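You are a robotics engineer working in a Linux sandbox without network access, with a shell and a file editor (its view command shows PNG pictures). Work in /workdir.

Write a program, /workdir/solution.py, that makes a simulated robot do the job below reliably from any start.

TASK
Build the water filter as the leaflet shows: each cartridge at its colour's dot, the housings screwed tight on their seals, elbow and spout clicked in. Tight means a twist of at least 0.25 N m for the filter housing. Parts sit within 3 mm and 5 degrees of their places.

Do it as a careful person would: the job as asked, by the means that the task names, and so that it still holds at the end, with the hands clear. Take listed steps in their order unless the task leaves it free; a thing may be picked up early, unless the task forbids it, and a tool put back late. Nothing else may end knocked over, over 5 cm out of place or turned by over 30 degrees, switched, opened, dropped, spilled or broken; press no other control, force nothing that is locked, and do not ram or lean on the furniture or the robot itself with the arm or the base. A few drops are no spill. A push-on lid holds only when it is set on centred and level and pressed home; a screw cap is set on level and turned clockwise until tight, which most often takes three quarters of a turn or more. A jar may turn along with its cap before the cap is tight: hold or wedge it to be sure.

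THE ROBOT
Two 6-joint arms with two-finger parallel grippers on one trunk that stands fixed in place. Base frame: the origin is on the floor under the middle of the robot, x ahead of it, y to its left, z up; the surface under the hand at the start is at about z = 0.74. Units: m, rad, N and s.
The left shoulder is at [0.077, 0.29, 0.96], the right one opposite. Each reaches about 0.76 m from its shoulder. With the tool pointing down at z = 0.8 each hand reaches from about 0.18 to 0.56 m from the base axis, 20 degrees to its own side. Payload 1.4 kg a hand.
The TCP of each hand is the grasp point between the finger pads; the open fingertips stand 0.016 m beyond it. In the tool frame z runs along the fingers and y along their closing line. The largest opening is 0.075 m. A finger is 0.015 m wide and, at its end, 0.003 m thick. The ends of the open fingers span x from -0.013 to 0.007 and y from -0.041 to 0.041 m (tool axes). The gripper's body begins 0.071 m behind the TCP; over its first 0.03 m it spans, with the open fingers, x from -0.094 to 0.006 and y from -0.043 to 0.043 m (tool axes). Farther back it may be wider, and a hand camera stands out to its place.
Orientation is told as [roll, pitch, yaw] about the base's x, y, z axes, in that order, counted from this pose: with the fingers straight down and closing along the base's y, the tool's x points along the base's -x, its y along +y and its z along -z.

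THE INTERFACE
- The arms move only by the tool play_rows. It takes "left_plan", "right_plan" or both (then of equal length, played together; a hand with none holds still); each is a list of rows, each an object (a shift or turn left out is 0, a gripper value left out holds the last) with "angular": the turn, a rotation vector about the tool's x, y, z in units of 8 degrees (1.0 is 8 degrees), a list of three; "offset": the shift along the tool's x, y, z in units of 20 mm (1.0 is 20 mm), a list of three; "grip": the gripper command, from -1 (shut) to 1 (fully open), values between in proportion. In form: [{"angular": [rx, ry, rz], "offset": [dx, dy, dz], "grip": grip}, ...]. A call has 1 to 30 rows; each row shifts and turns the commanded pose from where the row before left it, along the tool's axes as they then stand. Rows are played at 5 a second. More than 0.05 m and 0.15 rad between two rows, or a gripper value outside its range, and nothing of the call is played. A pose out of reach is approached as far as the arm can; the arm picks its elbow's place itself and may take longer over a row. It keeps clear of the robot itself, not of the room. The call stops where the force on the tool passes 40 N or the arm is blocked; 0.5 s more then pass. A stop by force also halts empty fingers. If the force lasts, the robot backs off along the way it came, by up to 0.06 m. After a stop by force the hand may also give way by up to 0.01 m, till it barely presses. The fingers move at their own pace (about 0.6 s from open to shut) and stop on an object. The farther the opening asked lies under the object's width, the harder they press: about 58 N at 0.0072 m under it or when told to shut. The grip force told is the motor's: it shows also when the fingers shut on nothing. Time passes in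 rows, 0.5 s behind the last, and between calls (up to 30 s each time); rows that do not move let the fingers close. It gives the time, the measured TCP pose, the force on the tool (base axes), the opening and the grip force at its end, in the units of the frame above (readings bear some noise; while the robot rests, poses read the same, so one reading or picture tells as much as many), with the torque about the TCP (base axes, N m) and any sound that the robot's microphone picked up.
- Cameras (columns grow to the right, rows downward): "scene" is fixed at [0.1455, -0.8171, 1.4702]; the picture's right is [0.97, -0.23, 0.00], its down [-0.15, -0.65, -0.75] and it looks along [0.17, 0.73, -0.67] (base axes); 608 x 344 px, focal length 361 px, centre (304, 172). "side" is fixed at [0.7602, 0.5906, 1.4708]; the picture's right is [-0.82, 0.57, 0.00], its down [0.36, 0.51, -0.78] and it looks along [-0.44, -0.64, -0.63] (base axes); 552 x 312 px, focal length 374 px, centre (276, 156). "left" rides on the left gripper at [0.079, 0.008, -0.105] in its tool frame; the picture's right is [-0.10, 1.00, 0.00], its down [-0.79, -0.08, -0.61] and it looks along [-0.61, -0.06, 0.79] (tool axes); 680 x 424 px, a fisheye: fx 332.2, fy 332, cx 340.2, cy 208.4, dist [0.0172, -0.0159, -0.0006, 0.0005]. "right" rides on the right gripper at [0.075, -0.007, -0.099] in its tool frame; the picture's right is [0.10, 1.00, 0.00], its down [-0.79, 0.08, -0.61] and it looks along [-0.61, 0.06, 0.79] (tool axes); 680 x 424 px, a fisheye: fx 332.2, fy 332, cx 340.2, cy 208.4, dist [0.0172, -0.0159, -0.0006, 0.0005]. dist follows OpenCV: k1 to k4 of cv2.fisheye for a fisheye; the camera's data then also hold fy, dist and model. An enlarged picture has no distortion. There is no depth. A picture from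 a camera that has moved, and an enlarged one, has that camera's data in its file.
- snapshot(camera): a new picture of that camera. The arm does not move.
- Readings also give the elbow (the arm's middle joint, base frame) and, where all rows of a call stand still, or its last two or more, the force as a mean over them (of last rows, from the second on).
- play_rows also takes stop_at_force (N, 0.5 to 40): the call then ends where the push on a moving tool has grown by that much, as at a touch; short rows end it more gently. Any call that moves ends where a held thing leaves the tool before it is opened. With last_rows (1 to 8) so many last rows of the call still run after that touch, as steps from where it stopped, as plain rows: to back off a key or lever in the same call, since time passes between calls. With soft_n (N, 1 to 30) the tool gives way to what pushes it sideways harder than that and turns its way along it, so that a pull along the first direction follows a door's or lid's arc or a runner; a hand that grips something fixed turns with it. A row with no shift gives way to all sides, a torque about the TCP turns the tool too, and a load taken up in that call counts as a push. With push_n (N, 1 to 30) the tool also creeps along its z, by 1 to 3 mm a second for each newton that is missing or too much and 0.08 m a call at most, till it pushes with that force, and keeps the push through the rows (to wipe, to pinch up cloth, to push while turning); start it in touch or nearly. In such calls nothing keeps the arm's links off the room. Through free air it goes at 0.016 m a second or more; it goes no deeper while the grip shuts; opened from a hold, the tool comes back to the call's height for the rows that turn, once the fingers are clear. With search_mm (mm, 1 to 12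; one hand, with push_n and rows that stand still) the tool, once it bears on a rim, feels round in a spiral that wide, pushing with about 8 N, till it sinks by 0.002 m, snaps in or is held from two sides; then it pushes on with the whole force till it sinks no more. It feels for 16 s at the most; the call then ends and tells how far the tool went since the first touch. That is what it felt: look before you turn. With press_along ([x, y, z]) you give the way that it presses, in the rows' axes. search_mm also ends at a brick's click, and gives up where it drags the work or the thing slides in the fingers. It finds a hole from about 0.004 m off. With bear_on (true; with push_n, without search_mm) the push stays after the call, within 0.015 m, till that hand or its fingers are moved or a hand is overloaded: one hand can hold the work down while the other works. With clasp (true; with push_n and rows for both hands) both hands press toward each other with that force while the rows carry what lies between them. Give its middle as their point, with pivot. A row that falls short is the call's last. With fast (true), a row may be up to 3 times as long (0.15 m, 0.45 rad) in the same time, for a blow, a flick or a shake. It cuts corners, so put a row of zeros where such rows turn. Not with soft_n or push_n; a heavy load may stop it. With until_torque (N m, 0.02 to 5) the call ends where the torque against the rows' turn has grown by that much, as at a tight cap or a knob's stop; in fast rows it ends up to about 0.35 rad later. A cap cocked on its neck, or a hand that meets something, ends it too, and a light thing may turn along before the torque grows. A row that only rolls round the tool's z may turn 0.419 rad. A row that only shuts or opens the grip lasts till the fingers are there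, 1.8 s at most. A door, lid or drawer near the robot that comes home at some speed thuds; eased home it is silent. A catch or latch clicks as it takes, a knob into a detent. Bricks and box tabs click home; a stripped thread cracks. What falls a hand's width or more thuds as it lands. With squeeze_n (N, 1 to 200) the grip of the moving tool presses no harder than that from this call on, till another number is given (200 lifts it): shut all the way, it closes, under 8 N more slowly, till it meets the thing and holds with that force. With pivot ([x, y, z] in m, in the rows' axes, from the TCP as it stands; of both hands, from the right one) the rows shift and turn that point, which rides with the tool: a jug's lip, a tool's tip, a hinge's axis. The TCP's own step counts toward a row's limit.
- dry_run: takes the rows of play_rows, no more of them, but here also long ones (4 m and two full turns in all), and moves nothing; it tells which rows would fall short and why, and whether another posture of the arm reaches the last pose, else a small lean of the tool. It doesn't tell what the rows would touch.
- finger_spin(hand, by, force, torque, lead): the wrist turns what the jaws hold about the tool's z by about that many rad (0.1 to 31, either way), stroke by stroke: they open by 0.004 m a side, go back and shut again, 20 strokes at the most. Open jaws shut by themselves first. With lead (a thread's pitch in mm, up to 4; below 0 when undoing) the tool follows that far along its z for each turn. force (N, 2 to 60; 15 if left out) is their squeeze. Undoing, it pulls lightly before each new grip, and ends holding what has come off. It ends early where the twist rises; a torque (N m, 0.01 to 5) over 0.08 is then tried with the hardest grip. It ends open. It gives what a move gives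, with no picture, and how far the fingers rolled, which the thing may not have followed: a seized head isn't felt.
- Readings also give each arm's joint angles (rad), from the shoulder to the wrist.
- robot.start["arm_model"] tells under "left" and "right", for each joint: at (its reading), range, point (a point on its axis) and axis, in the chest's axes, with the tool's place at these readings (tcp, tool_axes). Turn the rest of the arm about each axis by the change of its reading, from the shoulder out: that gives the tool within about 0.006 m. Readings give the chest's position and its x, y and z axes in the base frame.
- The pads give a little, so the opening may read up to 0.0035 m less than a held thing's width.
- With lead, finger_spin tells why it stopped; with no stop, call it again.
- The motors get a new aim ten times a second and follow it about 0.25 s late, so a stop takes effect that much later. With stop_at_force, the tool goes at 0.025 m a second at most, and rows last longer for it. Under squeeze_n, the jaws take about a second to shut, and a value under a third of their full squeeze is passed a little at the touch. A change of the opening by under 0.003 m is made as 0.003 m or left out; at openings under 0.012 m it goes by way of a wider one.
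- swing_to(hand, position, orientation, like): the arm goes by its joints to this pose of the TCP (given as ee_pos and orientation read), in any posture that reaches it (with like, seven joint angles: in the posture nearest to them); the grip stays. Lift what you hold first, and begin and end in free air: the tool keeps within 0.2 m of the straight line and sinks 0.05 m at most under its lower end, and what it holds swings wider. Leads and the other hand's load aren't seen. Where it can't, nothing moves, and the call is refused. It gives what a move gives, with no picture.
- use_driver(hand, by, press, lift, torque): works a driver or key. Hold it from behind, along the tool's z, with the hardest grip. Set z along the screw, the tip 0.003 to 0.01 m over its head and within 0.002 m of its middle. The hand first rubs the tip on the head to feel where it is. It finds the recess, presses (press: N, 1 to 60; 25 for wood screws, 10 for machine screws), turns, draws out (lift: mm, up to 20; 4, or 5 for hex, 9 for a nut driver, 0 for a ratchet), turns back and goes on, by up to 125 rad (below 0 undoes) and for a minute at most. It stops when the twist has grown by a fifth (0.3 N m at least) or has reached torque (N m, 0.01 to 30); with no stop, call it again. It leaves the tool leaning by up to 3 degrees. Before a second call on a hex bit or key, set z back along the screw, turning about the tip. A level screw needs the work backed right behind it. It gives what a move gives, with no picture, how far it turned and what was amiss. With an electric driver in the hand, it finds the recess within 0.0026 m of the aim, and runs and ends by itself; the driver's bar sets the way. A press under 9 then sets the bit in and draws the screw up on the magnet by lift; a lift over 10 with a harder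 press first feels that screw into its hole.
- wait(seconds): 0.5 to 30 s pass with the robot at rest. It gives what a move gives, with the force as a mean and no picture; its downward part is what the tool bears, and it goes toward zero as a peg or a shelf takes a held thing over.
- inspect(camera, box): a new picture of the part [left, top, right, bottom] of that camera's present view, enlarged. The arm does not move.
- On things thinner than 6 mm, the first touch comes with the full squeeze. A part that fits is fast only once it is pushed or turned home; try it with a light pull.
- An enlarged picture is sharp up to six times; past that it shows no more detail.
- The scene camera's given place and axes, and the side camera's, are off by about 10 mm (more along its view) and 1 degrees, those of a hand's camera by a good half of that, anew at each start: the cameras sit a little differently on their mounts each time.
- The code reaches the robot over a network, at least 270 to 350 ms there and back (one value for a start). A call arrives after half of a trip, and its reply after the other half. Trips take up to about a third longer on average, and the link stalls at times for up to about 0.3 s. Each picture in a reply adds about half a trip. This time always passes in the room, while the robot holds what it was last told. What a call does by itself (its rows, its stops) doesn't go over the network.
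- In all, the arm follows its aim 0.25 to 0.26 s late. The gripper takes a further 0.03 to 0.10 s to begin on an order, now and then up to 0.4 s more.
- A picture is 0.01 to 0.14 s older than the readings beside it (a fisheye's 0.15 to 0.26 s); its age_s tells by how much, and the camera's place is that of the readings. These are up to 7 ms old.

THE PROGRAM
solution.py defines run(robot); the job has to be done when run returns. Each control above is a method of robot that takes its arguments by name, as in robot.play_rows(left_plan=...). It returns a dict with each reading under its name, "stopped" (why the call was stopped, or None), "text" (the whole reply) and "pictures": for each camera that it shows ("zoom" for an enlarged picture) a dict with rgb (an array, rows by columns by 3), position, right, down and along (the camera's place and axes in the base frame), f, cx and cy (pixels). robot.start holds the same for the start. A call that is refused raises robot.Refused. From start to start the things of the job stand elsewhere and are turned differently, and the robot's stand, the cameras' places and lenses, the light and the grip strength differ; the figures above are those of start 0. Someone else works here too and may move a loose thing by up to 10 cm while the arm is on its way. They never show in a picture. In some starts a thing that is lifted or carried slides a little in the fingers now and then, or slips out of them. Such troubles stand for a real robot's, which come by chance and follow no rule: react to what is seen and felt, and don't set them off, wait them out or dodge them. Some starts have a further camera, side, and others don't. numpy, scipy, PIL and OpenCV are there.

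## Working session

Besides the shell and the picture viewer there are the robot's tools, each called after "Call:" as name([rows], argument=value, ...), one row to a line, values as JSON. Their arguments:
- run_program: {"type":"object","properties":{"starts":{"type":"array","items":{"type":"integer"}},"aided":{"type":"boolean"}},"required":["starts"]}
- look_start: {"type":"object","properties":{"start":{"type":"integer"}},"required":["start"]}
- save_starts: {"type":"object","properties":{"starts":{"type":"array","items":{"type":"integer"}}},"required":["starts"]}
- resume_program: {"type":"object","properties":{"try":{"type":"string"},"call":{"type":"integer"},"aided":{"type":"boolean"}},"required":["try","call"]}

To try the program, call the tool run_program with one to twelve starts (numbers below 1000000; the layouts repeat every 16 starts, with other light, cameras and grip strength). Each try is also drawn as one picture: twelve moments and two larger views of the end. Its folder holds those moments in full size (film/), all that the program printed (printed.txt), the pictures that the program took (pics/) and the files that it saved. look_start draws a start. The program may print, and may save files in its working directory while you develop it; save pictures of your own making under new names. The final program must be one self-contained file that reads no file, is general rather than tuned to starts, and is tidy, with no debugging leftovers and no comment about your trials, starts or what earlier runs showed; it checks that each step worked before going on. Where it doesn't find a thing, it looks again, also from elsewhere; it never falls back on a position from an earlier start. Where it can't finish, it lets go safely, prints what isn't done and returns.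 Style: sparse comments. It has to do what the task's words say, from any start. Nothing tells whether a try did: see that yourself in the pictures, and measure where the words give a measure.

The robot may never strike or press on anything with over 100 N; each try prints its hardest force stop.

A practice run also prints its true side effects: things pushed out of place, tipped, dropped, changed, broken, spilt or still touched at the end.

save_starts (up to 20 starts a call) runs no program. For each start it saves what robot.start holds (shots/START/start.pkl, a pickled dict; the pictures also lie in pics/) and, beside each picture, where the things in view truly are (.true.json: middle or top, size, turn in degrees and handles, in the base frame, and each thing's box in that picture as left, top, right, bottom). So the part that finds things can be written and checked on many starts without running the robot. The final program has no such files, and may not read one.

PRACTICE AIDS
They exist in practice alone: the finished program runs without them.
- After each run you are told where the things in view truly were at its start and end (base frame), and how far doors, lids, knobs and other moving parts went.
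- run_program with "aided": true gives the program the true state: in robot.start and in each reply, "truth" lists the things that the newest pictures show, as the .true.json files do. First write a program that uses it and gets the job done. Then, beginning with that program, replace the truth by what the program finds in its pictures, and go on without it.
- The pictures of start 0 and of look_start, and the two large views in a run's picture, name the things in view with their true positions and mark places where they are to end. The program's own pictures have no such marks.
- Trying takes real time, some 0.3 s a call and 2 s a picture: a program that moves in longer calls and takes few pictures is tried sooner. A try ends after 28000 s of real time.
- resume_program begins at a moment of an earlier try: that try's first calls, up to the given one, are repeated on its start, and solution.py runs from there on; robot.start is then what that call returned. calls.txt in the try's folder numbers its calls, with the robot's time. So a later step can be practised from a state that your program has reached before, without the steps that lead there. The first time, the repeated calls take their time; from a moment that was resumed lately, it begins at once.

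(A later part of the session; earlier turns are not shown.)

```bash
cd /workdir; cat src/i_see.py src/j_plan.py
```

```text
# ---------------------------------------------------------------- keeping track of the things

class Watch(Cell):
    """Knows where the things of the job are."""

    def __init__(self, robot):
        super().__init__(robot)
        self.base, self.leaflet, self.rest = Base('base'), Leaflet('leaflet'), Rest('wooden rest')
        self.seals = [Seal('seal') for _ in SEATS]
        self.cartridges = [Cartridge('cartridge') for _ in SEATS]
        self.housings = [Housing('housing') for _ in SEATS]
        self.elbow, self.spout = Elbow('elbow'), Spout('spout')
        self.things = [self.base, self.leaflet, *self.cartridges, *self.seals, self.elbow, *self.housings,
                       self.spout, self.rest]
        self.dots = None

    def missing(self):
        return [t for t in self.things if t.T is None]

    def survey(self):
        views = self.scan(WORK_AREA, 16)
        self.base.T = self.calibrate(views)
        self.search(views)
        dots = apply(self.base.T, SEATS * [1, 0, 0] + [0, DOT_Y, PLATE[2]])
        self.dots = colour_names([colour_at(views, dot + ball_ring(0, 0.004, 0, 5)[:, :3]) for dot in dots])
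        shades = [colour_at(views, apply(c.T, ball_ring(0.085, 0.0135, 0, 8)[:, :3])) for c in self.cartridges]
        for cartridge, shade in zip(self.cartridges, colour_names(shades)):
            cartridge.name, cartridge.shade = f'{shade} cartridge', shade

    def search(self, views):
        """Looks in these pictures, and then in more, till every thing is found."""
        for attempt in range(4):
            self.unseen = UNSEEN if self.leaflet.T is None else UNSEEN[:1]
            chart = Chart(views)
            for kind in dict.fromkeys(type(t) for t in self.missing()):
                self.seek(chart, [t for t in self.missing() if type(t) is kind])
            if not self.missing():
                self.unseen = []
                return
            views += self.scan(WORK_AREA, 10)
        raise Trouble('not found: ' + ', '.join(t.name for t in self.missing()))

    def seek(self, chart, wanted):
        kind = wanted[0]
        others = lambda: [t for t in self.things if t.T is not None and not self.holder(t)
                          and {type(t), type(kind)} != {Seal, Rest}]
        free = ~footprint(others(), 0.008) & (chart.X[:, None] > 0.16) & (np.abs(chart.Y) < 0.66)
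        if kind is self.leaflet:
            free &= chart.X[:, None] > self.base.T[0, 3]
        doubtful = []

        def accept(T):
            thing = wanted.pop(0)
            thing.T = T
            free[footprint([thing], 0.012)] = False

        for score, guess in islice(chart.guesses(kind, free), 8 + 5 * len(wanted)):
            share, T = locate(kind, chart.views, guess)
            if share > kind.sure and not self.overlaps(kind, T, others()):
                accept(T)
            else:
                doubtful.append((score * share, share, T))
            if not wanted:
                return
        for _, share, T in sorted(doubtful, key=lambda d: -d[0])[:2 + len(wanted)]:
            if wanted and share > 0.3 and not self.overlaps(kind, T, others()):
                share, T = locate(kind, self.close_looks(kind, T, 2), T) if isinstance(kind, Part) else (1, T)
                if share > kind.sure - 0.15:
                    accept(T)

    def overlaps(self, thing, T, others):
        inner = [(T @ solid.T)[:3, 3] for solid in thing.solids] + [apply(T, thing.middle)]
        return any(solid.moved(t.T).distance(np.array(inner)).min() < -0.001 for t in others for solid in t.solids)

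    def holder(self, thing):
        return next((arm for arm in self.arms if arm.held is thing), None)

    def in_sight(self, arm, cameras, points, skip=()):
        """For each camera pose, the share of the points that nothing hides."""
        eyes = cameras[:, :3, 3]
        block_gripper(arm.lens, inv(arm.mount), arm.width)
        p = apply(inv(cameras), points)
        shown = arm.lens.clear(arm.lens.pixel(p), np.linalg.norm(p, axis=-1))
        arm.lens.blocked[:] = 9
        rays = points[:, None] + unit(eyes[:, None] - points)[:, :, None] * np.arange(0.012, 0.17, 0.012)[:, None]
        other = self.other(arm)
        places, radii = other.balls(other.q, load=np.zeros((0, 4)))
        rays = rays.reshape(-1, *rays.shape[2:])
        zero = np.zeros(rays.shape[1])
        known = [solid for solid in self.solids(skip) if solid not in self.unseen]
        free = np.minimum(solid_gaps(rays, zero, known), ball_gaps(rays, zero, places, radii + 0.002)) > 0
        return (shown & free.reshape(shown.shape)).mean(1)

    def good_view(self, arm, points, skip, unlike=(), near=0.17, far=0.36, low=0.3, alone=False):
        """The worth and joint angles of a look at these points, from a side unlike those given."""
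        middle = points.mean(0)
        q, cameras = self.viewpoints(self.space(arm, alone=alone, berth=0.02), middle, near, far, low, 200)
        if not len(q):
            return 0.0, None
        way = cameras[:, :3, 3] - middle
        worth = self.in_sight(arm, cameras, points, skip) ** 2 * (near / np.linalg.norm(way, axis=1)) ** 0.5
        for side in unlike:
            worth *= np.linalg.norm(np.cross(unit(way), unit(side)), axis=1) ** 2
        worth *= 1 - 0.15 * np.minimum(joint_length(q - arm.q), 1)
        return worth.max(), q[worth.argmax()]

    def close_looks(self, thing, T, count):
        """Enlarged pictures of what lies at T, from several sides."""
        points, views = apply(T, thing.balls[::len(thing.balls) // 6 + 1, :3]), []
        for _ in range(count):
            unlike = [view.T[:3, 3] - points.mean(0) for view in views]
            options = [(*self.good_view(arm, points, [thing], unlike, low=0.6, alone=True), arm)
                       for arm in self.arms if not arm.held]
            worth, q, arm = max(options, key=lambda option: option[0])
            if worth > 0:
                views += self.visit([(arm, q)], apply(T, thing.middle), thing.reach + 0.025)
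        return views

    def find_again(self, thing):
        """Looks for a thing that isn't where it was, first near that place."""
        last, thing.T = apply(thing.T, thing.middle), None
        near = np.linalg.norm((WORK_AREA - last)[:, :2], axis=1) < 0.2
        self.unseen = UNSEEN[:1]
        self.search(self.scan(WORK_AREA[near] if near.any() else WORK_AREA, 6))

    def move_base(self, T):
        for thing in self.things:
            if thing.mounted:
                thing.T = T @ inv(self.base.T) @ thing.T
        self.base.T = T

    def near(self, point, but=None):
        return [t for t in self.things if t not in (self.base, but) and t.T is not None and norm(t.T[:3, 3] - point) < 0.3]

    def register(self, views, at, doubt=1.0):
        """A fit of the base in these pictures: x[6:9] moves the base, and six more for each picture its camera."""
        spread = np.r_[[1e-6] * 6, np.array([0.0015, 0.0015, 0.005]) * doubt, np.tile([0.0012] * 3 + [0.004] * 3, len(views))]
        base, outline = self.base.T, behind(self.base.outline, self.base.T, self.near(at))
        error = lambda x, k: shift(at) @ nudge(x[6 * k + 9:6 * k + 15]) @ shift(-at)
        fit = Fit([(view, outline, lambda x, k=k, view=view: inv(error(x, k) @ view.T) @ base @ flat_move(x[6:9]))
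                   for k, view in enumerate(views)], spread)
        if doubt > 1:
            fit.search(20).search(10)
        fit.search(5).refine((3, 2))
        fit.error, fit.base = error, base
        return fit

    def adopt(self, fit):
        """Takes over what such a fit says of the base and of the arms."""
        self.move_base(fit.base @ flat_move(fit.x[6:9]))
        for k, view in enumerate(fit.views):
            view.T = fit.error(fit.x, k) @ view.T
        for arm, k in {view.arm: k for k, view in enumerate(fit.views)}.items():
            arm.trim = arm.trim + np.nan_to_num(arm.chain.ik(fit.error(fit.x, k) @ arm.T) - arm.q)

    def sight_base(self, views, at):
        """Such a fit, tried more widely where the base is not where it was."""
        fit = self.register(views, at)
        if fit.share < 0.55:
            wide = self.register(views, at, 6)
            fit = wide if wide.share > fit.share + 0.05 else fit
        note('base', round(fit.share, 2), fit.count, fit.x[6:] * 1e3)
        if fit.share < 0.4:
            drawfit(fit, 'lostbase')
            raise Lost(self.base)
        fit.views = views
        return fit

    def gauge(self, arm, views, at=None, doubt=1.0):
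        """Refines how a part sits in the hand, whose own picture is the first; with at, also against the base there."""
        part, tool, grasp = arm.held, arm.T, arm.grasp
        part.T = tool @ inv(grasp)
        spread = np.array([0.002, 0.0008, 0.002, 0.015, 0.04, 0.015]) * doubt
        if not part.round:
            spread[3:] = np.maximum(spread[3:], 0.05 * doubt * np.abs(grasp[2, :3]))
        held = lambda x: tool @ nudge(x[:6]) @ inv(grasp)
        outline = behind(part.outline, part.T, self.near(part.T[:3, 3], part) + [self.base])
        if at is None:
            fit = Fit([(views[0], outline, lambda x: inv(views[0].T) @ held(x))], spread)
        else:
            known = self.sight_base(views, at)
            terms = [(view, outline, lambda x, k=k, view=view: inv(known.error(x, k) @ view.T) @ known.error(x, 0) @ held(x))
                     for k, view in enumerate(views)]
            fit = Fit(terms + known.terms, np.r_[spread, known.spread[6:]], known.x)
        fit.search(8 * doubt ** 0.5).search(4).refine((3, 2, 2))
        note('gauge', round(fit.share, 2), fit.count, fit.x[:6] * 1e3, fit.x[6:15] * 1e3)
        drawfit(fit, 'gauge')
        if at is not None:
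            known.x = fit.x
            self.adopt(known)
        arm.grasp = grasp @ inv(nudge(fit.x[:6]))
        part.T = arm.T @ inv(arm.grasp)
        return fit

    def on_base(self, part, views, guesses, spread):
        """The share of a part's outline that these registered pictures show, and its pose."""
        def laid(T, reach):
            outline = behind(part.outline, T, self.near(T[:3, 3], part) + [self.base], 0.0003)
            fit = Fit([(view, outline, lambda x, view=view: inv(view.T) @ T @ nudge(x)) for view in views], spread)
            fit.search(reach).refine((3, 2, 2))
            return fit, T @ nudge(fit.x)

        fits = [laid(laid(T, 8)[1], 4) for T in guesses]
        fit, T = max(fits, key=lambda each: each[0].share * each[0].count ** 0.25)
        note('on base', part.name, [round(f.share, 2) for f, _ in fits], fit.count, twist(inv(self.base.T) @ T) * 1e3)
        drawfit(fit, 'onbase')
        return fit.share, T


# ---------------------------------------------------------------- choosing holds

NOTCH = np.radians(10)
TURNS = spin(NOTCH * np.arange(36))
BACK = 0.04
NO_LOAD = np.zeros((0, 4))


def backed(tool, distance=BACK):
    return tool @ shift(-distance * EZ)


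def raised(T, height):
    return shift(height * EZ) @ T


def opening(part, width):
    return np.minimum(width + part.play, OPEN)


class Planner(Watch):
    """Chooses how to take a part so that it can be put in its place, if need be by way of the other hand."""

    def stances(self, arm, part, at, holds, rise, slack=0.0, turning=0.0):
        """For each hold of a part at this pose: its least cost, and the part's pose (turned, if round) for it."""
        poses = at @ TURNS if part.round else at[None]
        tools = (poses[:, None] @ holds.poses).reshape(-1, 4, 4)
        width, cost = (np.tile(each, len(poses)) for each in (holds.width, holds.cost))
        steps = [tools, backed(tools), raised(tools, rise), backed(tools, BACK / 2), raised(tools, rise / 2)]
        q = np.array([arm.chain.ik(T) for T in steps])
        margin = arm.chain.margin(q).min(0)
        cost = np.where(margin > 0.09 - 20 * slack, cost + 0.6 * np.exp(-np.maximum(margin, 0) / 0.12), np.inf)
        other = self.other(arm)
        parked, solids = other.balls(self.parked(other), load=NO_LOAD), self.solids([part])
        for each in np.unique(width):
            for k, (own, span) in enumerate([(1, 1), (1, 1), (0, 0), (1, 1), (0, 0)]):
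                some = np.flatnonzero((width == each) & np.isfinite(cost))
                space = Space(arm, solids + [solid.moved(at) for solid in part.solids] * own, parked,
                              opening(part, each) if span else each, NO_LOAD)
                room = space.clearance(q[k, some])
                cost[some] += np.where(room > part.room - slack, 0.1 * np.exp(-np.maximum(room, 0) / 0.003), np.inf)
        cost = cost.reshape(len(poses), -1) + np.reshape(turning, (-1, 1))
        return cost.min(0), poses[cost.argmin(0)]

    def meetings(self, giver, part, gives, takes, rounds=3):
        """Hand-overs found by trying: rows of (cost, giver's hold, giver's tool pose, taker's hold, its grasp)."""
        taker, rng, found = self.other(giver), self.rng, []
        solids = self.solids([part])
        tools = pose(Rotation.random(9000, random_state=rng).as_matrix(),
                     rng.uniform([0.28, -0.14, 0.9], [0.52, 0.14, 1.12], (9000, 3)))
        q = giver.chain.ik(tools)
        keep = giver.chain.margin(q) > 0.15
        tools, q = tools[keep], q[keep]
        keep = Space(giver, solids, None, OPEN, NO_LOAD).clearance(q) > 0.015
        tools, q = tools[keep], q[keep]
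        chance = lambda holds: unit(np.exp(-(holds.cost - holds.cost.min()) / 0.6) ** 0.5) ** 2
        if not np.isfinite(gives.cost.min() + takes.cost.min()):
            return found
        for _ in range(rounds):
            n = 15000
            i, j, k = rng.choice(len(gives.cost), n, p=chance(gives)), rng.choice(len(takes.cost), n, p=chance(takes)), rng.integers(len(q), size=n)
            grasps = (TURNS[rng.integers(len(TURNS), size=n)] if part.round else np.eye(4)) @ takes.poses[j]
            places = tools[k] @ inv(gives.poses[i])
            taken = places @ grasps
            steps = np.array([q[k], giver.chain.ik(backed(tools[k])), taker.chain.ik(taken), taker.chain.ik(backed(taken))])
            margin = np.minimum(giver.chain.margin(steps[:2]).min(0), taker.chain.margin(steps[2:]).min(0))
            cost = gives.cost[i] + takes.cost[j] + 0.6 * np.exp(-np.maximum(margin, 0) / 0.12)
            live = np.flatnonzero(margin > 0.08)[:1500]
            widths = opening(part, gives.width[i])[:, None], opening(part, takes.width[j])[:, None]
            for a, b in ((0, 2), (1, 2), (0, 3)):
                one, two = giver.balls(steps[a, live], widths[0][live], NO_LOAD), taker.balls(steps[b, live], widths[1][live], NO_LOAD)
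                load = apply(places[live], part.balls[:, :3]), part.balls[:, 3]
                room = np.min([arm_gaps(*one, *two), ball_gaps(*load, *two) + 0.002, ball_gaps(*load, *one) + 0.002,
                               solid_gaps(*load, TRUNK + solids) - 0.02,
                               solid_gaps(two[0][:, 4:], two[1][4:], TRUNK + solids) - 0.01], 0)
                cost[live] += 0.3 * np.exp(-np.maximum(room, 0) / 0.004)
                live = live[room > 0.003]
            found += [(cost[m], i[m], tools[k[m]], j[m], grasps[m]) for m in live]
        return sorted(found, key=lambda meeting: meeting[0])

    def by_way_of(self, giver, part, takes):
        """For each hold of the giver: the cost of handing over to one of these holds, and of what follows."""
        cost = np.full(len(part.holds.cost), np.inf)
        for total, i, *_ in self.meetings(giver, part, part.holds, part.holds.costing(takes), 6):
            cost[i] = min(cost[i], total + 1.0)
        return cost

    def best_pick(self, part, ends):
        """The hand, grasp and width with which to take a part; ends: the cost of each hold at its seat."""
        picks = {arm: self.stances(arm, part, part.T, part.holds, 0.03) for arm in self.arms}
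        options = [(cost, arm, k) for arm in self.arms for k, cost in enumerate(picks[arm][0] + ends[arm])]
        for passes in (1, 2):
            if min(option[0] for option in options) < 0.8 + 1.2 * passes:
                break
            for arm in self.arms:
                if np.isfinite(picks[arm][0].min()):
                    onward = ends[self.other(arm)] if passes == 1 else self.by_way_of(self.other(arm), part, ends[arm])
                    found = self.meetings(arm, part, part.holds.costing(picks[arm][0]), part.holds.costing(onward))
                    options += [(cost + 1.0, arm, k) for cost, k, *_ in found[:1]]
        cost, arm, k = min(options, key=lambda option: option[0])
        if not np.isfinite(cost):
            raise Trouble(f'no way was found to take the {part.name}')
        part.T = picks[arm][1][k]
        return arm, part.holds.poses[k], part.holds.width[k]

    def best_meeting(self, giver, part, hold, ends):
        """The giver's tool pose, and the taker's grasp and width, for the next hand-over."""
        taker = self.other(giver)
        found = self.meetings(giver, part, hold, part.holds.costing(ends[taker]), 5)
        found = found or self.meetings(giver, part, hold, part.holds.costing(self.by_way_of(taker, part, ends[giver])), 5)
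        if not found:
            raise Trouble(f'no way was found to pass the {part.name} to the other hand')
        _, _, tool, k, grasp = found[0]
        return tool, grasp, part.holds.width[k]

    def best_stroke(self, part):
        """The hand, hold and turns (falling) of a long stroke that screws an upright part in, and its easiest turn."""
        options, tools = [], (shift(part.T[:3, 3]) @ TURNS)[:, None] @ part.holds.poses
        for arm in self.arms:
            space, q = self.space(arm, alone=True, width=OPEN), arm.chain.ik(tools)
            drag = np.nan_to_num(np.abs(np.roll(q, 1, 0) - q) @ FRICTION / NOTCH, nan=9)
            free = arm.chain.margin(q) > 0.08
            free[free] = space.clearance(q[free]) > 0.004
            free &= np.roll(free, 1, 0) & (drag < 1.0)
            runs = np.cumprod([np.roll(free, k, 0) for k in range(18)], 0)
            worth = (runs * [1 - 0.6 * np.roll(drag, k, 0) for k in range(18)]).sum(0) * (1 - 0.5 * part.holds.cost)
            worth[free] *= space.clearance_at(backed(tools[free])) > 0.004
            first, k = np.unravel_index(worth.argmax(), worth.shape)
            notches = first - np.arange(runs[:, first, k].sum() + 1)
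            if worth[first, k] > 0:
                easiest = notches[drag[notches[:-1], k].argmin()]
                options.append((worth[first, k], arm, part.holds.poses[k], NOTCH * notches, NOTCH * easiest))
        if not options:
            raise Trouble(f'no way was found to turn the {part.name}')
        return max(options, key=lambda option: option[0])[1:]
```

```bash
cd /workdir; cat src/k_hands.py src/l_job.py src/dev1.py; cat exp7.py; cat tmp/q1.py tmp/lib.py tmp/ed.py
```

```text
# ---------------------------------------------------------------- taking, passing and setting down

def single(grasp, width):
    return Holds(np.r_[grasp.ravel(), width, 0])


class Hands(Planner):
    """Moves the parts."""

    def bring(self, part, seat):
        """Takes a part and passes it on till it is held so that it can go to its seat; gives the hand and the seat."""
        seat = self.base.T @ seat
        ends = {arm: self.stances(arm, part, seat, part.holds.moved(part.lean), part.rise)[0] for arm in self.arms}
        if not self.holder(part):
            self.pick(part, *self.best_pick(part, ends))
        for _ in range(4):
            arm = self.holder(part)
            hold = single(arm.grasp, arm.span)
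            cost, turned_seat = self.stances(arm, part, seat, hold.moved(part.lean), part.rise, slack=0.003)
            if np.isfinite(cost[0]):
                return arm, inv(self.base.T) @ turned_seat[0]
            self.hand_over(arm, part, *self.best_meeting(arm, part, hold, ends))
        raise Trouble(f'no good hold of the {part.name} was reached')

    def pick(self, part, arm, grasp, width):
        self.grip(arm, opening(part, width))
        self.go(arm, arm.chain.ik(backed(part.T @ grasp)))
        view = self.look(arm, apply(part.T, part.middle), part.reach + 0.02)
        share, T = locate(part, [view], part.T, 0.003)
        note('pick', part.name, arm.name, round(share, 2), (apply(T, part.middle) - apply(part.T, part.middle)) * 1e3)
        if share < part.sure - 0.15:
            raise Lost(part)
        part.T = T
        self.seize(arm, part, grasp, width)
        self.line(arm, raised(arm.T, 0.03))
        self.check_hold(arm)

    def seize(self, arm, part, grasp, width):
        tool = part.T @ grasp
        way = tool[:3, 2]
        self.line(arm, backed(tool, 0.028))
        self.settle(arm, backed(tool, 0.028), way, 0.0015, tries=2)
        self.line(arm, tool, 0.007)
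        self.settle(arm, tool, way, tries=3)
        off = twist(inv(tool) @ arm.T)
        self.grip(arm, 0, part.squeeze)
        note('seize', off * 1e3, arm.width, width)
        if not -0.005 < arm.width - width < 0.003:
            self.let_go(arm, opening(part, width))
            raise Lost(part)
        arm.held, arm.span, arm.grasp = part, width, grasp @ nudge(off * [1, 0, 1, 0, 1, 0])

    def check_hold(self, arm):
        part = arm.held
        if arm.width < 0.5 * arm.span:
            arm.held = None
            raise Lost(part)
        self.gauge(arm, [self.look(arm, *self.held_view(arm))], doubt=0.6)

    def held_view(self, arm):
        part = arm.held
        return apply(arm.T @ inv(arm.grasp), part.middle), part.reach + 0.02

    def let_go(self, arm, width):
        tool = arm.T
        self.grip(arm, width)
        arm.held = None
        self.line(arm, backed(tool), 0.01)

    def hand_over(self, giver, part, tool, grasp, width):
        taker = self.other(giver)
        self.go(giver, giver.chain.ik(tool))
        self.check_hold(giver)
        self.grip(taker, opening(part, width))
        self.go(taker, taker.chain.ik(backed(part.T @ grasp)), make_way=False)
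        self.take_aim(taker, part)
        self.seize(taker, part, grasp, width)
        self.let_go(giver, opening(part, giver.span))
        self.check_hold(taker)

    def take_aim(self, arm, part):
        """Corrects the pose of a part that is held or mounted by what this hand's camera shows."""
        view = self.look(arm, apply(part.T, part.middle), part.reach + 0.02)
        middle = shift(apply(part.T, part.middle))
        before, after = inv(view.T) @ middle, inv(middle) @ part.T
        outline = behind(part.outline, part.T, self.near(part.T[:3, 3], part))
        fit = Fit([(view, outline, lambda x: before @ nudge(x) @ after)], [0.0015] * 3 + [0.012] * 3)
        fit.search(10).search(5).refine((3, 2, 2))
        note('aim', round(fit.share, 2), fit.count, fit.x * 1e3)
        drawfit(fit, 'aim')
        if fit.share > 0.4:
            part.T = middle @ nudge(fit.x) @ after

    def both_look(self, arm, places, radius, skip, size=0.07):
        """Enlarged pictures round these places from two sides; the other hand takes those that this one can't."""
        other, at = self.other(arm), np.mean(places, 0)
        points = np.vstack([place + ball_ring(0, radius, 0, 6)[:, :3] for place in places])
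        sees = self.in_sight(arm, (arm.T @ arm.mount)[None], points, skip)[0] > 0.4
        views = [self.look(arm, at, size)] if sees else [self.look(arm, *self.held_view(arm))] if arm.held else []
        for _ in range(2 - sees):
            unlike = [view.T[:3, 3] - at for view in views if sees or view.arm is other]
            worth, q = self.good_view(other, points, skip, unlike)
            if worth > 0.05:
                self.go(other, q, make_way=False)
                views.append(self.look(other, at, size))
        return views

    def line_up(self, arm, seat, *heights):
        """Brings the held part down over its seat (on the base), and looks at both at each of these heights."""
        part, goal = arm.held, lambda height: raised(self.base.T @ seat @ arm.grasp, height)
        self.go(arm, arm.chain.ik(goal(part.rise)))
        for height in heights:
            if height < part.rise:
                self.line(arm, goal(height))
            places = (self.base.T @ seat)[:3, 3] + np.outer([0.012, height + 0.005], EZ)
            self.gauge(arm, self.both_look(arm, places, part.foot, [part], 0.065 + 0.35 * height), places.mean(0))
            if height != heights[-1]:
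                self.line(arm, goal(height))

    def bear(self, arm, tools, point, force, **options):
        """Goes through these poses of the tool, pushing a point of it down as hard as given."""
        q = arm.chain.ik(tools)
        torque = np.array([-force * arm.chain.jacobian(each, at)[2] for each, at in zip(q, apply(tools, point))])
        torque[0] = (torque[0] + arm.torque) / 2
        return self.follow(arm, q, False, torque, **options)

    def sink(self, arm, tool, point, most=4.0, step=0.005):
        """Lowers a point of the tool to where this pose has it, pushing where it is held up; gives the height left."""
        force, goal = 0.0, apply(tool, point)
        height = lambda: apply(arm.T, point)[2] - goal[2]
        for _ in range(60):
            before = height()
            self.bear(arm, blend(arm.T, raised(tool, max(before - step, min(before, 0) - 0.002)), [0.5, 1]), point, force)
            note('sink', force, (apply(arm.T, point) - goal) * 1e3, arm.force)
            if before - height() > 0.001 and height() > -0.006:
                force = 0.0 if height() > 0.004 else force
            elif force >= most:
                break
            else:
                force = min(force + 2.5, most)
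        return height()


# ---------------------------------------------------------------- the job

THREAD_START, THREAD_TURN, TWIST = 0.0395, 4 * np.pi, 0.65
TIP_CORNERS = np.stack(grid([0.006, -0.005], [-0.002, 0.002], [0.0154]), 1)


def leaning_tools():
    """Orientations of a hand that points about downward."""
    azimuth, lean, roll = (np.radians(a) for a in grid(range(0, 360, 30), range(5, 56, 10), range(0, 360, 15)))
    return pose(rot(lean[:, None] * turned(EX, EZ, azimuth))) @ spin(roll) @ pose(DOWN)


class Job(Hands):
    """Builds the filter. Seats are poses in the base's frame."""

    def fit_seal(self, seal, place):
        """Loops the ring's far side over the boss, draws it up to the wall and drops it."""
        seat = shift(place + EZ * PLATE[2])
        arm, over = self.bring(seal, raised(seat, 0.025))
        self.line_up(arm, over @ seal.lean, 0.014)
        at = apply(self.base.T, place + EZ * 0.042)

        def tool(out, height):
            """The held side this far from the boss's axis, and this high."""
            return self.base.T @ over @ shift([out, 0, height - over[2, 3]] - seal.HELD) @ seal.lean @ arm.grasp

        self.line(arm, tool(0.0245, 0.063))
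        self.settle(arm, tool(0.0245, 0.0585), -EZ, 0.0008)
        for step in ((0.0245, 0.0515), (0.0275, 0.0505)):
            self.line(arm, tool(*step), 0.003, free=False)
            note('lasso', (apply(inv(self.base.T @ over) @ arm.T @ inv(arm.grasp), seal.HELD) + EZ * over[2, 3]) * 1e3)
        self.grip(arm, arm.width + 0.006)
        arm.held, seal.mounted, seal.T = None, True, self.base.T @ seat
        self.line(arm, raised(arm.T, 0.035), 0.008)
        for _ in range(5):
            top = self.seal_top(arm, seal, seat)
            if top[2] < seat[2, 3] + seal.HIGH + 0.002:
                return
            arm = self.press_seal(seal, seat, top, arm)
        raise Trouble('a seal does not lie flat')

    def seal_top(self, arm, seal, seat):
        """The highest point of a ring on its boss."""
        at = apply(self.base.T @ seat, EZ * 0.008)
        views = self.both_look(arm, [at], seal.OUTER, [seal, self.base], 0.06)
        self.adopt(self.sight_base(views, at))
        cocked = [raised(seat, 0.008) @ spin(0.22, turned(EX, EZ, a)) for a in np.arange(5) * 0.4 * np.pi]
        share, T = self.on_base(seal, views, self.base.T @ np.array([seat, *cocked]), [0.0007, 0.0007, 0.003, 0.08, 0.08, 1e-6])
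        if share < 0.4:
            raise Lost(seal)
        ring = apply(inv(self.base.T) @ T, ball_ring(seal.HIGH, seal.HELD[0], 0, 72)[:, :3])
        return ring[ring[:, 2].argmax()]

    def press_seal(self, seal, seat, top, first):
        """Draws the high side of a cocked ring off the boss with a fingertip, and pushes it down till it is level."""
        radial = (top - seat[:3, 3]) * [1, 1, 0]
        spot = lambda out, height: apply(self.base.T, seat[:3, 3] * [1, 1, 0] + out * unit(radial) + height * EZ)
        turns = leaning_tools()
        corners = TIP_CORNERS[apply(turns, TIP_CORNERS)[..., 2].argmin(1)]
        tools = shift(spot(0.0265, 0.039)) @ turns @ shift(-corners)
        options = []
        for arm in self.arms:
            q = arm.chain.ik(np.array([tools, raised(tools, 0.04)]))
            margin = arm.chain.margin(q).min(0)
            room = self.space(arm, [seal, self.base], alone=True, width=0.0).clearance(q[0])
            rub = self.space(arm, [seal], alone=True, width=0.0).clearance(q[0])
            cost = 0.6 * np.exp(-np.maximum(margin, 0) / 0.12) - 300 * np.minimum(rub, 0.001) + 0.5 * joint_length(q[1] - arm.q)
            cost = np.where((margin > 0.06) & (room > 0.005), cost + 0.2 * (arm is not first), np.inf)
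            options.append((cost.min(), arm, cost.argmin()))
        cost, arm, k = min(options, key=lambda option: option[0])
        note('press', arm.name, cost, norm(radial), top, turns[k][:3, 2])
        if not np.isfinite(cost):
            raise Trouble('no way was found to press the seal down')
        goal = lambda out, height: shift(spot(out, height)) @ turns[k] @ shift(-corners[k])
        out = min(norm(radial), 0.0265)
        self.grip(arm, 0.0, 10)
        self.go(arm, arm.chain.ik(goal(out, 0.08)))
        self.line(arm, goal(out, 0.066))
        self.adopt(self.sight_base([self.look(arm, spot(out, 0.04), 0.07)], spot(out, 0.04)))
        self.settle(arm, goal(out, max(top[2], 0.046) + 0.005), -EZ, 0.0008, corners[k])
        stroke = [(out, top[2]), (out, top[2] - 0.003), (0.0265, min(top[2] - 0.006, 0.046)), (0.0265, 0.04)]
        self.follow(arm, arm.chain.ik(np.array([goal(out, max(height, 0.0375)) for out, height in stroke])), False)
        note('pressed', (apply(arm.T, corners[k]) - spot(0.0265, 0.04)) * 1e3, apply(self.base.T, radial) - self.base.T[:3, 3])
        shot(self, spot(0.0265, 0.04), True)
        self.line(arm, raised(arm.T, 0.04))
        return arm

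    def fit_cartridge(self, cartridge, place):
        arm, seat = self.bring(cartridge, shift(place + EZ * BOSS_TOP))
        self.line_up(arm, seat, 0.022)
        tool, end = self.base.T @ seat @ arm.grasp, inv(arm.grasp)[:3, 3]
        self.settle(arm, raised(tool, 0.018), -EZ, 0.001, end)
        note('left', self.sink(arm, tool, end, 3))
        self.let_go(arm, opening(cartridge, arm.span))
        cartridge.mounted, cartridge.T = True, self.base.T @ seat

    def fit_housing(self, housing, place):
        arm, seat = self.bring(housing, shift(place + EZ * THREAD_START))
        self.line_up(arm, seat, housing.rise, 0.016)
        tool, end = self.base.T @ seat @ arm.grasp, inv(arm.grasp)[:3, 3]
        self.settle(arm, raised(tool, 0.011), -EZ, 0.001, end)
        note('left', self.sink(arm, tool, end, 5))
        self.let_go(arm, OPEN)
        housing.mounted, housing.T = True, self.base.T @ seat

    def screw(self, housing):
        """Turns a housing clockwise, stroke by stroke, till it is tight."""
        arm, hold, turns, easiest = self.best_stroke(housing)
        note('stroke', arm.name, hold[:3, 2], np.degrees(turns[[0, -1]]), np.degrees(easiest))
        self.park(self.other(arm))
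        self.grip(arm, OPEN)
        seat = housing.T
        self.go(arm, arm.chain.ik(backed(shift(seat[:3, 3]) @ spin(turns[0]) @ hold)))
        self.take_aim(arm, housing)
        axis, housing.T = shift(np.r_[apply(housing.T, 0.05 * EZ)[:2], seat[2, 3]]), seat
        self.line(arm, axis @ spin(turns[0]) @ hold)
        turn, total, stiff = turns[0], 0.0, False
        for _ in range(40):
            self.grip(arm, 0, 45)
            if abs(arm.width - 2 * housing.RADIUS) > 0.004:
                self.let_go(arm, OPEN)
                raise Lost(housing)
            if stiff and self.tighten(arm, axis) or total > 8 * np.pi:
                break
            turned_by, stiff = self.stroke(arm, axis, turn - turns[-1], THREAD_TURN - total)
            total += turned_by
            note('turned', np.degrees(total), stiff, arm.moment)
            self.grip(arm, OPEN)
            reached, turn = turn - turned_by, easiest if stiff else turns[0]
            back = np.linspace(reached, turn, int(abs(turn - reached) / 0.12) + 2)
            self.follow(arm, arm.chain.ik(axis @ spin(back) @ hold))
        self.let_go(arm, OPEN)

    def stroke(self, arm, axis, most, slack):
        """Turns the hand clockwise about an axis, slowly once the slack is used up; gives how far, and if it got stiff."""
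        grasp, done = inv(axis) @ arm.T, 0.0
        while done < most - 0.05:
            steps = np.arange(1, 8) * (0.1 if done < slack - 0.9 else 0.04)
            steps = done + steps * min(1, (most - done) / steps[-1])
            try:
                self.bear(arm, axis @ spin(-steps) @ grasp, inv(grasp)[:3, 3], 4, until_torque=0.4)
                stiff = self.twisting(arm, axis)[0] > 0.45
            except Stopped:
                stiff = True
            done -= rotvec(arm.T @ inv(axis @ spin(-done) @ grasp))[2]
            if stiff or done < steps[0] - 0.02:
                return done, True
        return done, False

    def twisting(self, arm, axis):
        """The clockwise torque that the joints give beyond their friction, and their rates in that turn."""
        rate = (arm.chain.ik(axis @ spin(-0.01) @ inv(axis) @ arm.T) - arm.q) / 0.01
        return rate @ (STIFFNESS * (arm.aim - arm.reading) - arm.torque) - np.abs(rate) @ FRICTION, rate

    def tighten(self, arm, axis):
        """Twists with a set torque; tells whether the housing stood up to it."""
        for _ in range(4):
            rate = self.twisting(arm, axis)[1]
            lead = rate * TWIST / (rate ** 2 @ STIFFNESS)
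            self.follow(arm, arm.q + lead * np.array([[0.5], [1], [1], [1]]), False)
            note('tighten', self.twisting(arm, axis)[0], arm.moment + np.cross(arm.T[:3, 3] - axis[:3, 3], arm.force))
            if self.twisting(arm, axis)[0] > 0.7 * TWIST:
                return True
        return False
import pickle, time, base64, zlib, traceback
np.set_printoptions(precision=4, suppress=True, linewidth=200)
LOG=[]; NOTE=open('note.txt','w') if 'NOFILE' not in globals() else None; NCALL=[0]
def note(*a):
    print(f'[{NCALL[0]}]',*a,file=NOTE,flush=True)
def packview(v):
    d={k:x for k,x in v.__dict__.items() if k not in ('soft','blocked','cache','arm')}
    d['arm']=v.arm.name; d['rgb']=cv2.imencode('.png',v.rgb)[1]
    return d
def drawfit(fit,name):
    out={}
    for view,place,rows,uv,n in fit.outlines():
        im=out.setdefault(id(view),view.rgb[:,:,::-1].copy())
        if len(rows):
            d,g=best_edges(*edge_peaks(view,uv,n,rows,2*view.zoom**.5),0,2*view.zoom**.5)
            for p,dd,gg in zip(uv,d,g):
                cv2.circle(im,tuple(int(round(a*4)) for a in p),5,(0,255,0) if abs(dd)<1.2 and gg>0.25 else (0,0,255),-1,cv2.LINE_AA,2)
    ims=list(out.values()); h=max(i.shape[0] for i in ims)
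    cv2.imwrite(f'f{NCALL[0]:03d}_{name}.jpg',np.hstack([cv2.copyMakeBorder(i,0,h-i.shape[0],0,0,0) for i in ims]))
class Spy:
    def __init__(s,robot): s.r=robot; s.start=robot.start; s.Refused=robot.Refused; s.job=None; s.truth=None
    def __getattr__(s,name):
        def f(**k):
            NCALL[0]+=1
            r=getattr(s.r,name)(**k)
            if r.get('truth'): s.truth=r['truth']
            LOG.append(dict(n=NCALL[0],wall=time.time(),cpu=time.process_time(),name=name,k={a:(len(b) if a.endswith('plan') else b) for a,b in k.items()},r={a:b for a,b in r.items() if a not in('pictures',)}))
            if r.get('stopped'): note('STOPPED',r['stopped'])
            if r.get('sound') or r.get('sounds'): note('SOUND',r.get('sound') or r.get('sounds'))
            return r
        return f
def plain(o,job,top=False):
    if not top:
        if any(o is a for a in job.arms): return ('@arm',o.name)
        if any(o is t for t in job.things): return ('@thing',[o is t for t in job.things].index(True))
    if isinstance(o,(list,tuple)): return ('@seq',type(o).__name__,[plain(x,job) for x in o])
    if isinstance(o,dict): return ('@dict',[(plain(k,job),plain(v,job)) for k,v in o.items()])
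    if type(o).__name__ in globals() and hasattr(o,'__dict__'):
        d={k:v for k,v in o.__dict__.items() if k not in('robot','fit','cache','soft','blocked','rgb','views') and not callable(v)}
        return ('@obj',type(o).__name__,{k:plain(v,job) for k,v in d.items()})
    return o
def revive(o,job):
    if isinstance(o,tuple):
        if o[0]=='@arm': return job.arms[HANDS.index(o[1])]
        if o[0]=='@thing': return job.things[o[1]]
        if o[0]=='@seq': return (list if o[1]=='list' else tuple)(revive(x,job) for x in o[2])
        if o[0]=='@dict': return {revive(k,job):revive(v,job) for k,v in o[1]}
        if o[0]=='@obj':
            x=globals()[o[1]].__new__(globals()[o[1]]); x.__dict__.update({k:revive(v,job) for k,v in o[2].items()})
            if o[1]=='View': x.blocked=np.full((x.h,x.w),9.,np.float32)
            return x
    return o
def save(job):
    S=dict(n=NCALL[0],job=plain(job,job,True),arms=[plain(a,job,True) for a in job.arms],things=[plain(t,job,True) for t in job.things])
    open(f'ck{NCALL[0]:04d}.pkl','wb').write(zlib.compress(pickle.dumps(S))); note('CHECKPOINT')
def load(cls,robot,data):
    S=pickle.loads(zlib.decompress(data)); job=cls.__new__(cls); NCALL[0]=S['n']
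    job.arms=[Arm.__new__(Arm) for _ in HANDS]; job.things=[globals()[t[1]].__new__(globals()[t[1]]) for t in S['things']]
    for x,o in zip(job.arms+job.things,S['arms']+S['things']): x.__dict__.update({k:revive(v,job) for k,v in o[2].items()})
    for a in job.arms: a.__dict__.setdefault('trim',np.zeros(6))
    for t in job.things: t.__dict__.setdefault('mounted',False)
    job.__dict__.update({k:revive(v,job) for k,v in S['job'][2].items() if k not in('arms','things')}); job.robot=robot
    return job
def begin(cls,robot):
    robot=Spy(robot)
    job=load(cls,robot,base64.b64decode(STATE)) if 'STATE' in globals() else cls(robot)
    play=job.play
    def played(arm,aims,*a,**k):
        try: return play(arm,aims,*a,**k)
        finally: LOG[-1].update(arm=arm.name,aim=np.array(aims)[-1],reading=arm.reading.copy(),T=arm.T,J=arm.motors.jacobian(arm.reading,arm.motors.fk(arm.reading)[:3,3]))
    job.play=played
    return job
def true_of(job,name,cam='scene'):
    """true things by name, in the true base's frame (mm), with yaw"""
    r=job.call('snapshot',camera=cam); th=r.get('truth') or []
    b=[t for t in th if 'base' in t['name']]
    if b: job.trueB=pose(rot(EZ*np.radians(b[0]['yaw'])),b[0]['centre'][:2]+[.74])
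    return [(t['name'][:14],(apply(inv(job.trueB),t['centre'])*1000).round(1).tolist(),t.get('yaw'),t.get('size')) for t in th if name in t['name']]
def finish():
    pickle.dump(LOG,open('log.pkl','wb'))
SHOTS=[]
def shot(c,at,flush=False,size=.045):
    ims=[c.look(a,at,size).rgb[:,:,::-1] for a in c.arms]; SHOTS.append(cv2.resize(np.vstack(ims),(300,600),interpolation=cv2.INTER_AREA))
    if flush: cv2.imwrite(f's{NCALL[0]:03d}.jpg',np.hstack(SHOTS)); SHOTS.clear()
def run(robot):
    c=begin(Job,robot)
    try:
        c.housings[0].T=c.base.T@shift(SEATS[0]+EZ*.034)
        for k in (1,2):
            h=c.housings[k]; c.fit_housing(h,SEATS[k]); note(true_of(c,'housing')); save(c)
            c.screw(h); note(true_of(c,'housing'),true_of(c,'base')); save(c)
    except Exception: note(traceback.format_exc()); print('EXC'); save(c)
    finish()
exec(open('/workdir/tmp/lib.py').read())
def seat(c,p,k):
    B=c.base.T
    if isinstance(p,Seal): return B@shift(SEATS[k]+EZ*0.055)
    if isinstance(p,Cartridge): return B@shift(SEATS[k]+EZ*BOSS_TOP)
    if isinstance(p,Housing): return B@shift(SEATS[k]+EZ*0.034)
    if p is c.elbow: return B@shift(PORTS['elbow']+EZ*(PORT_TOP-STEM_LONG))@spin(np.pi)
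    return B@shift(PORTS['spout']+EZ*(PORT_TOP-STEM_LONG))
W=sys.argv[3]
for r in RUNS[int(sys.argv[1]):int(sys.argv[2])]:
    c=offline(r); line=r[-2:]+' B %.2f %.2f %4d'%(*c.base.T[:2,3],np.degrees(np.arctan2(c.base.T[1,0],c.base.T[0,0])))
    t=time.time()
    for w,ps in zip('sched',(c.seals,c.cartridges,c.housings,[c.elbow],[c.spout])):
        if w in W: line+=' |'
        for k,p in enumerate(ps):
            if p.T is None: line+=' ---'; continue
            S=seat(c,p,k)
            if w in W:
              pk=[c.stances(a,p,p.T,p.holds,0.03)[0] for a in c.arms]
              pl=[c.stances(a,p,S,p.holds.moved(p.lean),p.rise)[0] for a in c.arms]
              d=min((a+b).min() for a,b in zip(pk,pl))
              f=lambda x:''.join(n if np.isfinite(v.min()) else '.' for n,v in zip('LR',x))
              line+=f' {f(pk)}>{f(pl)}'+('%.1f'%d if np.isfinite(d) else ' H ')
            p.T=S if not isinstance(p,Seal) else S@shift(-EZ*.025)
    print(line,round(time.time()-t),flush=True)
import pickle,glob,json,time,sys
exec(''.join(open('/workdir/src/'+f).read() for f in sorted(__import__('os').listdir('/workdir/src')) if f[1]=='_'))
np.set_printoptions(precision=4,suppress=True,linewidth=200)
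def draw(fit,sc=1.0,ims=None):
    out=[]
    for k,(view,place,rows,uv,n) in enumerate(fit.outlines()):
        im=cv2.resize(view.rgb[:,:,::-1].copy(),None,fx=sc,fy=sc,interpolation=cv2.INTER_CUBIC) if ims is None else ims[k]
        if len(rows):
          d,g=best_edges(*edge_peaks(view,uv,n,rows,2*view.zoom**.5),0,2*view.zoom**.5)
          for p,dd,gg in zip(uv,d,g):
            cv2.circle(im,tuple(int(round(((a+.5)*sc-.5)*4)) for a in p),5,(0,255,0) if abs(dd)<1.2 and gg>0.25 else (0,0,255),-1,cv2.LINE_AA,2)
        out.append(im)
    return out
def mont(ims,cols=2,name='tmp/m.png',sc=1):
    h=max(i.shape[0] for i in ims); w=max(i.shape[1] for i in ims)
    ims=[cv2.copyMakeBorder(i,0,h-i.shape[0],0,w-i.shape[1],0) for i in ims]
    while len(ims)%cols: ims.append(ims[0]*0)
    m=np.vstack([np.hstack(ims[i:i+cols]) for i in range(0,len(ims),cols)])
    cv2.imwrite(name,cv2.resize(m,None,fx=sc,fy=sc,interpolation=cv2.INTER_AREA))
def toolT(d,h): return pose(Rotation.from_euler('xyz',d[h+'_orientation']).as_matrix()@DOWN,d[h+'_ee_pos'])

def oldviews(run,arms):
    out=[]
    for l in pickle.load(open(run+'/log.pkl','rb'))['log']:
        if l['cam'] not in HANDS: continue
        a=arms[HANDS.index(l['cam'])]; a.read(l['read']); v=View(l['pic']); v.arm,v.reading,v.width,v.tag,v.truth=a,a.reading.copy(),a.width,l['tag'],l['truth']; out.append(v)
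    return out
def unpack(d,arms):
    v=View.__new__(View); v.__dict__.update(d); v.rgb=cv2.imdecode(d['rgb'],1); v.arm=arms[HANDS.index(d['arm'])]
    v.soft=cv2.GaussianBlur(v.rgb.astype(np.float32),(0,0),.7); v.blocked=np.full((v.h,v.w),9.,np.float32); v.cache={}; v.sense=getattr(v,'sense',np.zeros(6))
    block_gripper(v,inv(v.arm.mount),v.width); return v
def survey(run):
    D=pickle.load(open(run+'/survey.pkl','rb')); arms=[Arm(h,D['start']) for h in HANDS]
    th={}
    for ts in D['truth']:
        for t in ts or []: th[t['name'],tuple(t['centre'])]=t
    return arms,[unpack(d,arms) for d in D['views']],list(th.values()),D

def calibrated(run):
    import os
    arms,V,th,D=survey(run); f=run+'/cal2.pkl'
    if not os.path.exists(f):
        for a in arms: fit_mount(a,[v for v in V if v.arm is a][:6])
        for v in V: v.T=camera_pose(v)
        c=Cell.__new__(Cell); c.arms=arms; S={}; B=c.learn(V,S,D['B']); B=c.learn(V,S,B)
        pickle.dump(([(a.offset,a.flex,a.mount,a.chain.__dict__,a.fingers) for a in arms],B),open(f,'wb'))
    C,B=pickle.load(open(f,'rb'))
    for a,c in zip(arms,C):
        a.offset,a.flex,a.mount,_,a.fingers=c; a.chain=Chain.__new__(Chain); a.chain.__dict__.update(c[3])
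    for v in V: v.T=camera_pose(v); v.blocked[:]=9; block_gripper(v,inv(v.arm.mount),v.width)
    b=[t for t in th if 'base' in t['name']][0]; G=B@inv(pose(rot(EZ*np.radians(b['yaw'])),b['centre'][:2]+[.74]))
    for t in th: t['p']=apply(G,t['centre']); t['a']=np.radians(t['yaw'])+np.arctan2(G[1,0],G[0,0])
    return arms,V,th,B

def offline(run,cls=None):
    """a planner with things placed from the survey pictures (cached)"""
    import os
    arms,V,th,B=calibrated(run); D=pickle.load(open(run+'/survey.pkl','rb'))
    class R: start=D['start']
    c=(cls or Planner)(R); c.left,c.right=c.arms=arms; c.base.T=B; f=run+'/things.pkl'
    for a in arms: a.reading=c.parked(a); a.width=OPEN
    if not os.path.exists(f):
        c.close_looks=lambda *a:V; c.scan=lambda *a:[]
        try: c.search(V)
        except Trouble as e: print(e)
        dots = apply(B, SEATS * [1, 0, 0] + [0, DOT_Y, PLATE[2]])
        print(run,colour_names([colour_at(V, d + ball_ring(0, 0.004, 0, 5)[:, :3]) for d in dots]),end=' ')
        sh=colour_names([colour_at(V, apply(k.T, ball_ring(0.085, 0.0135, 0, 8)[:, :3])) for k in c.cartridges])
        for k,s in zip(c.cartridges,sh): k.name=s+' '+k.name
        for t in c.things[1:]:
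            if t.T is not None:
                m=apply(t.T,t.middle if t is not c.leaflet else [.0965,0,0]); print(round(1000*min(norm((m-u['p'])[:2]) for u in th if t.name.split()[0] in u['name'])),end=' ')
        print(flush=True)
        pickle.dump([(t.name,t.T) for t in c.things],open(f,'wb'))
    for t,(n,T) in zip(c.things,pickle.load(open(f,'rb'))): t.name,t.T=n,T
    c.unseen=[]
    return c
RUNS=sorted(glob.glob('runs/009_start*'))+sorted(glob.glob('runs/010_start*'))
def zooms(f):
    D=pickle.load(open(f,'rb')); A=[type('A',(),dict(mount=D['mount'][h],name=h)) for h in HANDS]
    return [unpack(d,A) for d in D['views']],D
NOFILE=1
exec(open('/workdir/src/dev1.py').read())
def note(*a): print(*a)
def ck(f,cls=None): return load(cls or globals().get('Job',Hands),None,open(f,'rb').read())
def sub(f,a,b):
    f='/workdir/src/'+f; s=open(f).read(); assert s.count(a)==1,(f,a,s.count(a)); open(f,'w').write(s.replace(a,b))
def cut(f,a,b,new):
    """replace from a up to (not including) b; b None: to the end"""
    f='/workdir/src/'+f; s=open(f).read(); assert s.count(a)==1,(f,a,s.count(a)); i=s.index(a); j=len(s) if b is None else s.index(b,i+1); open(f,'w').write(s[:i]+new+s[j:])
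```

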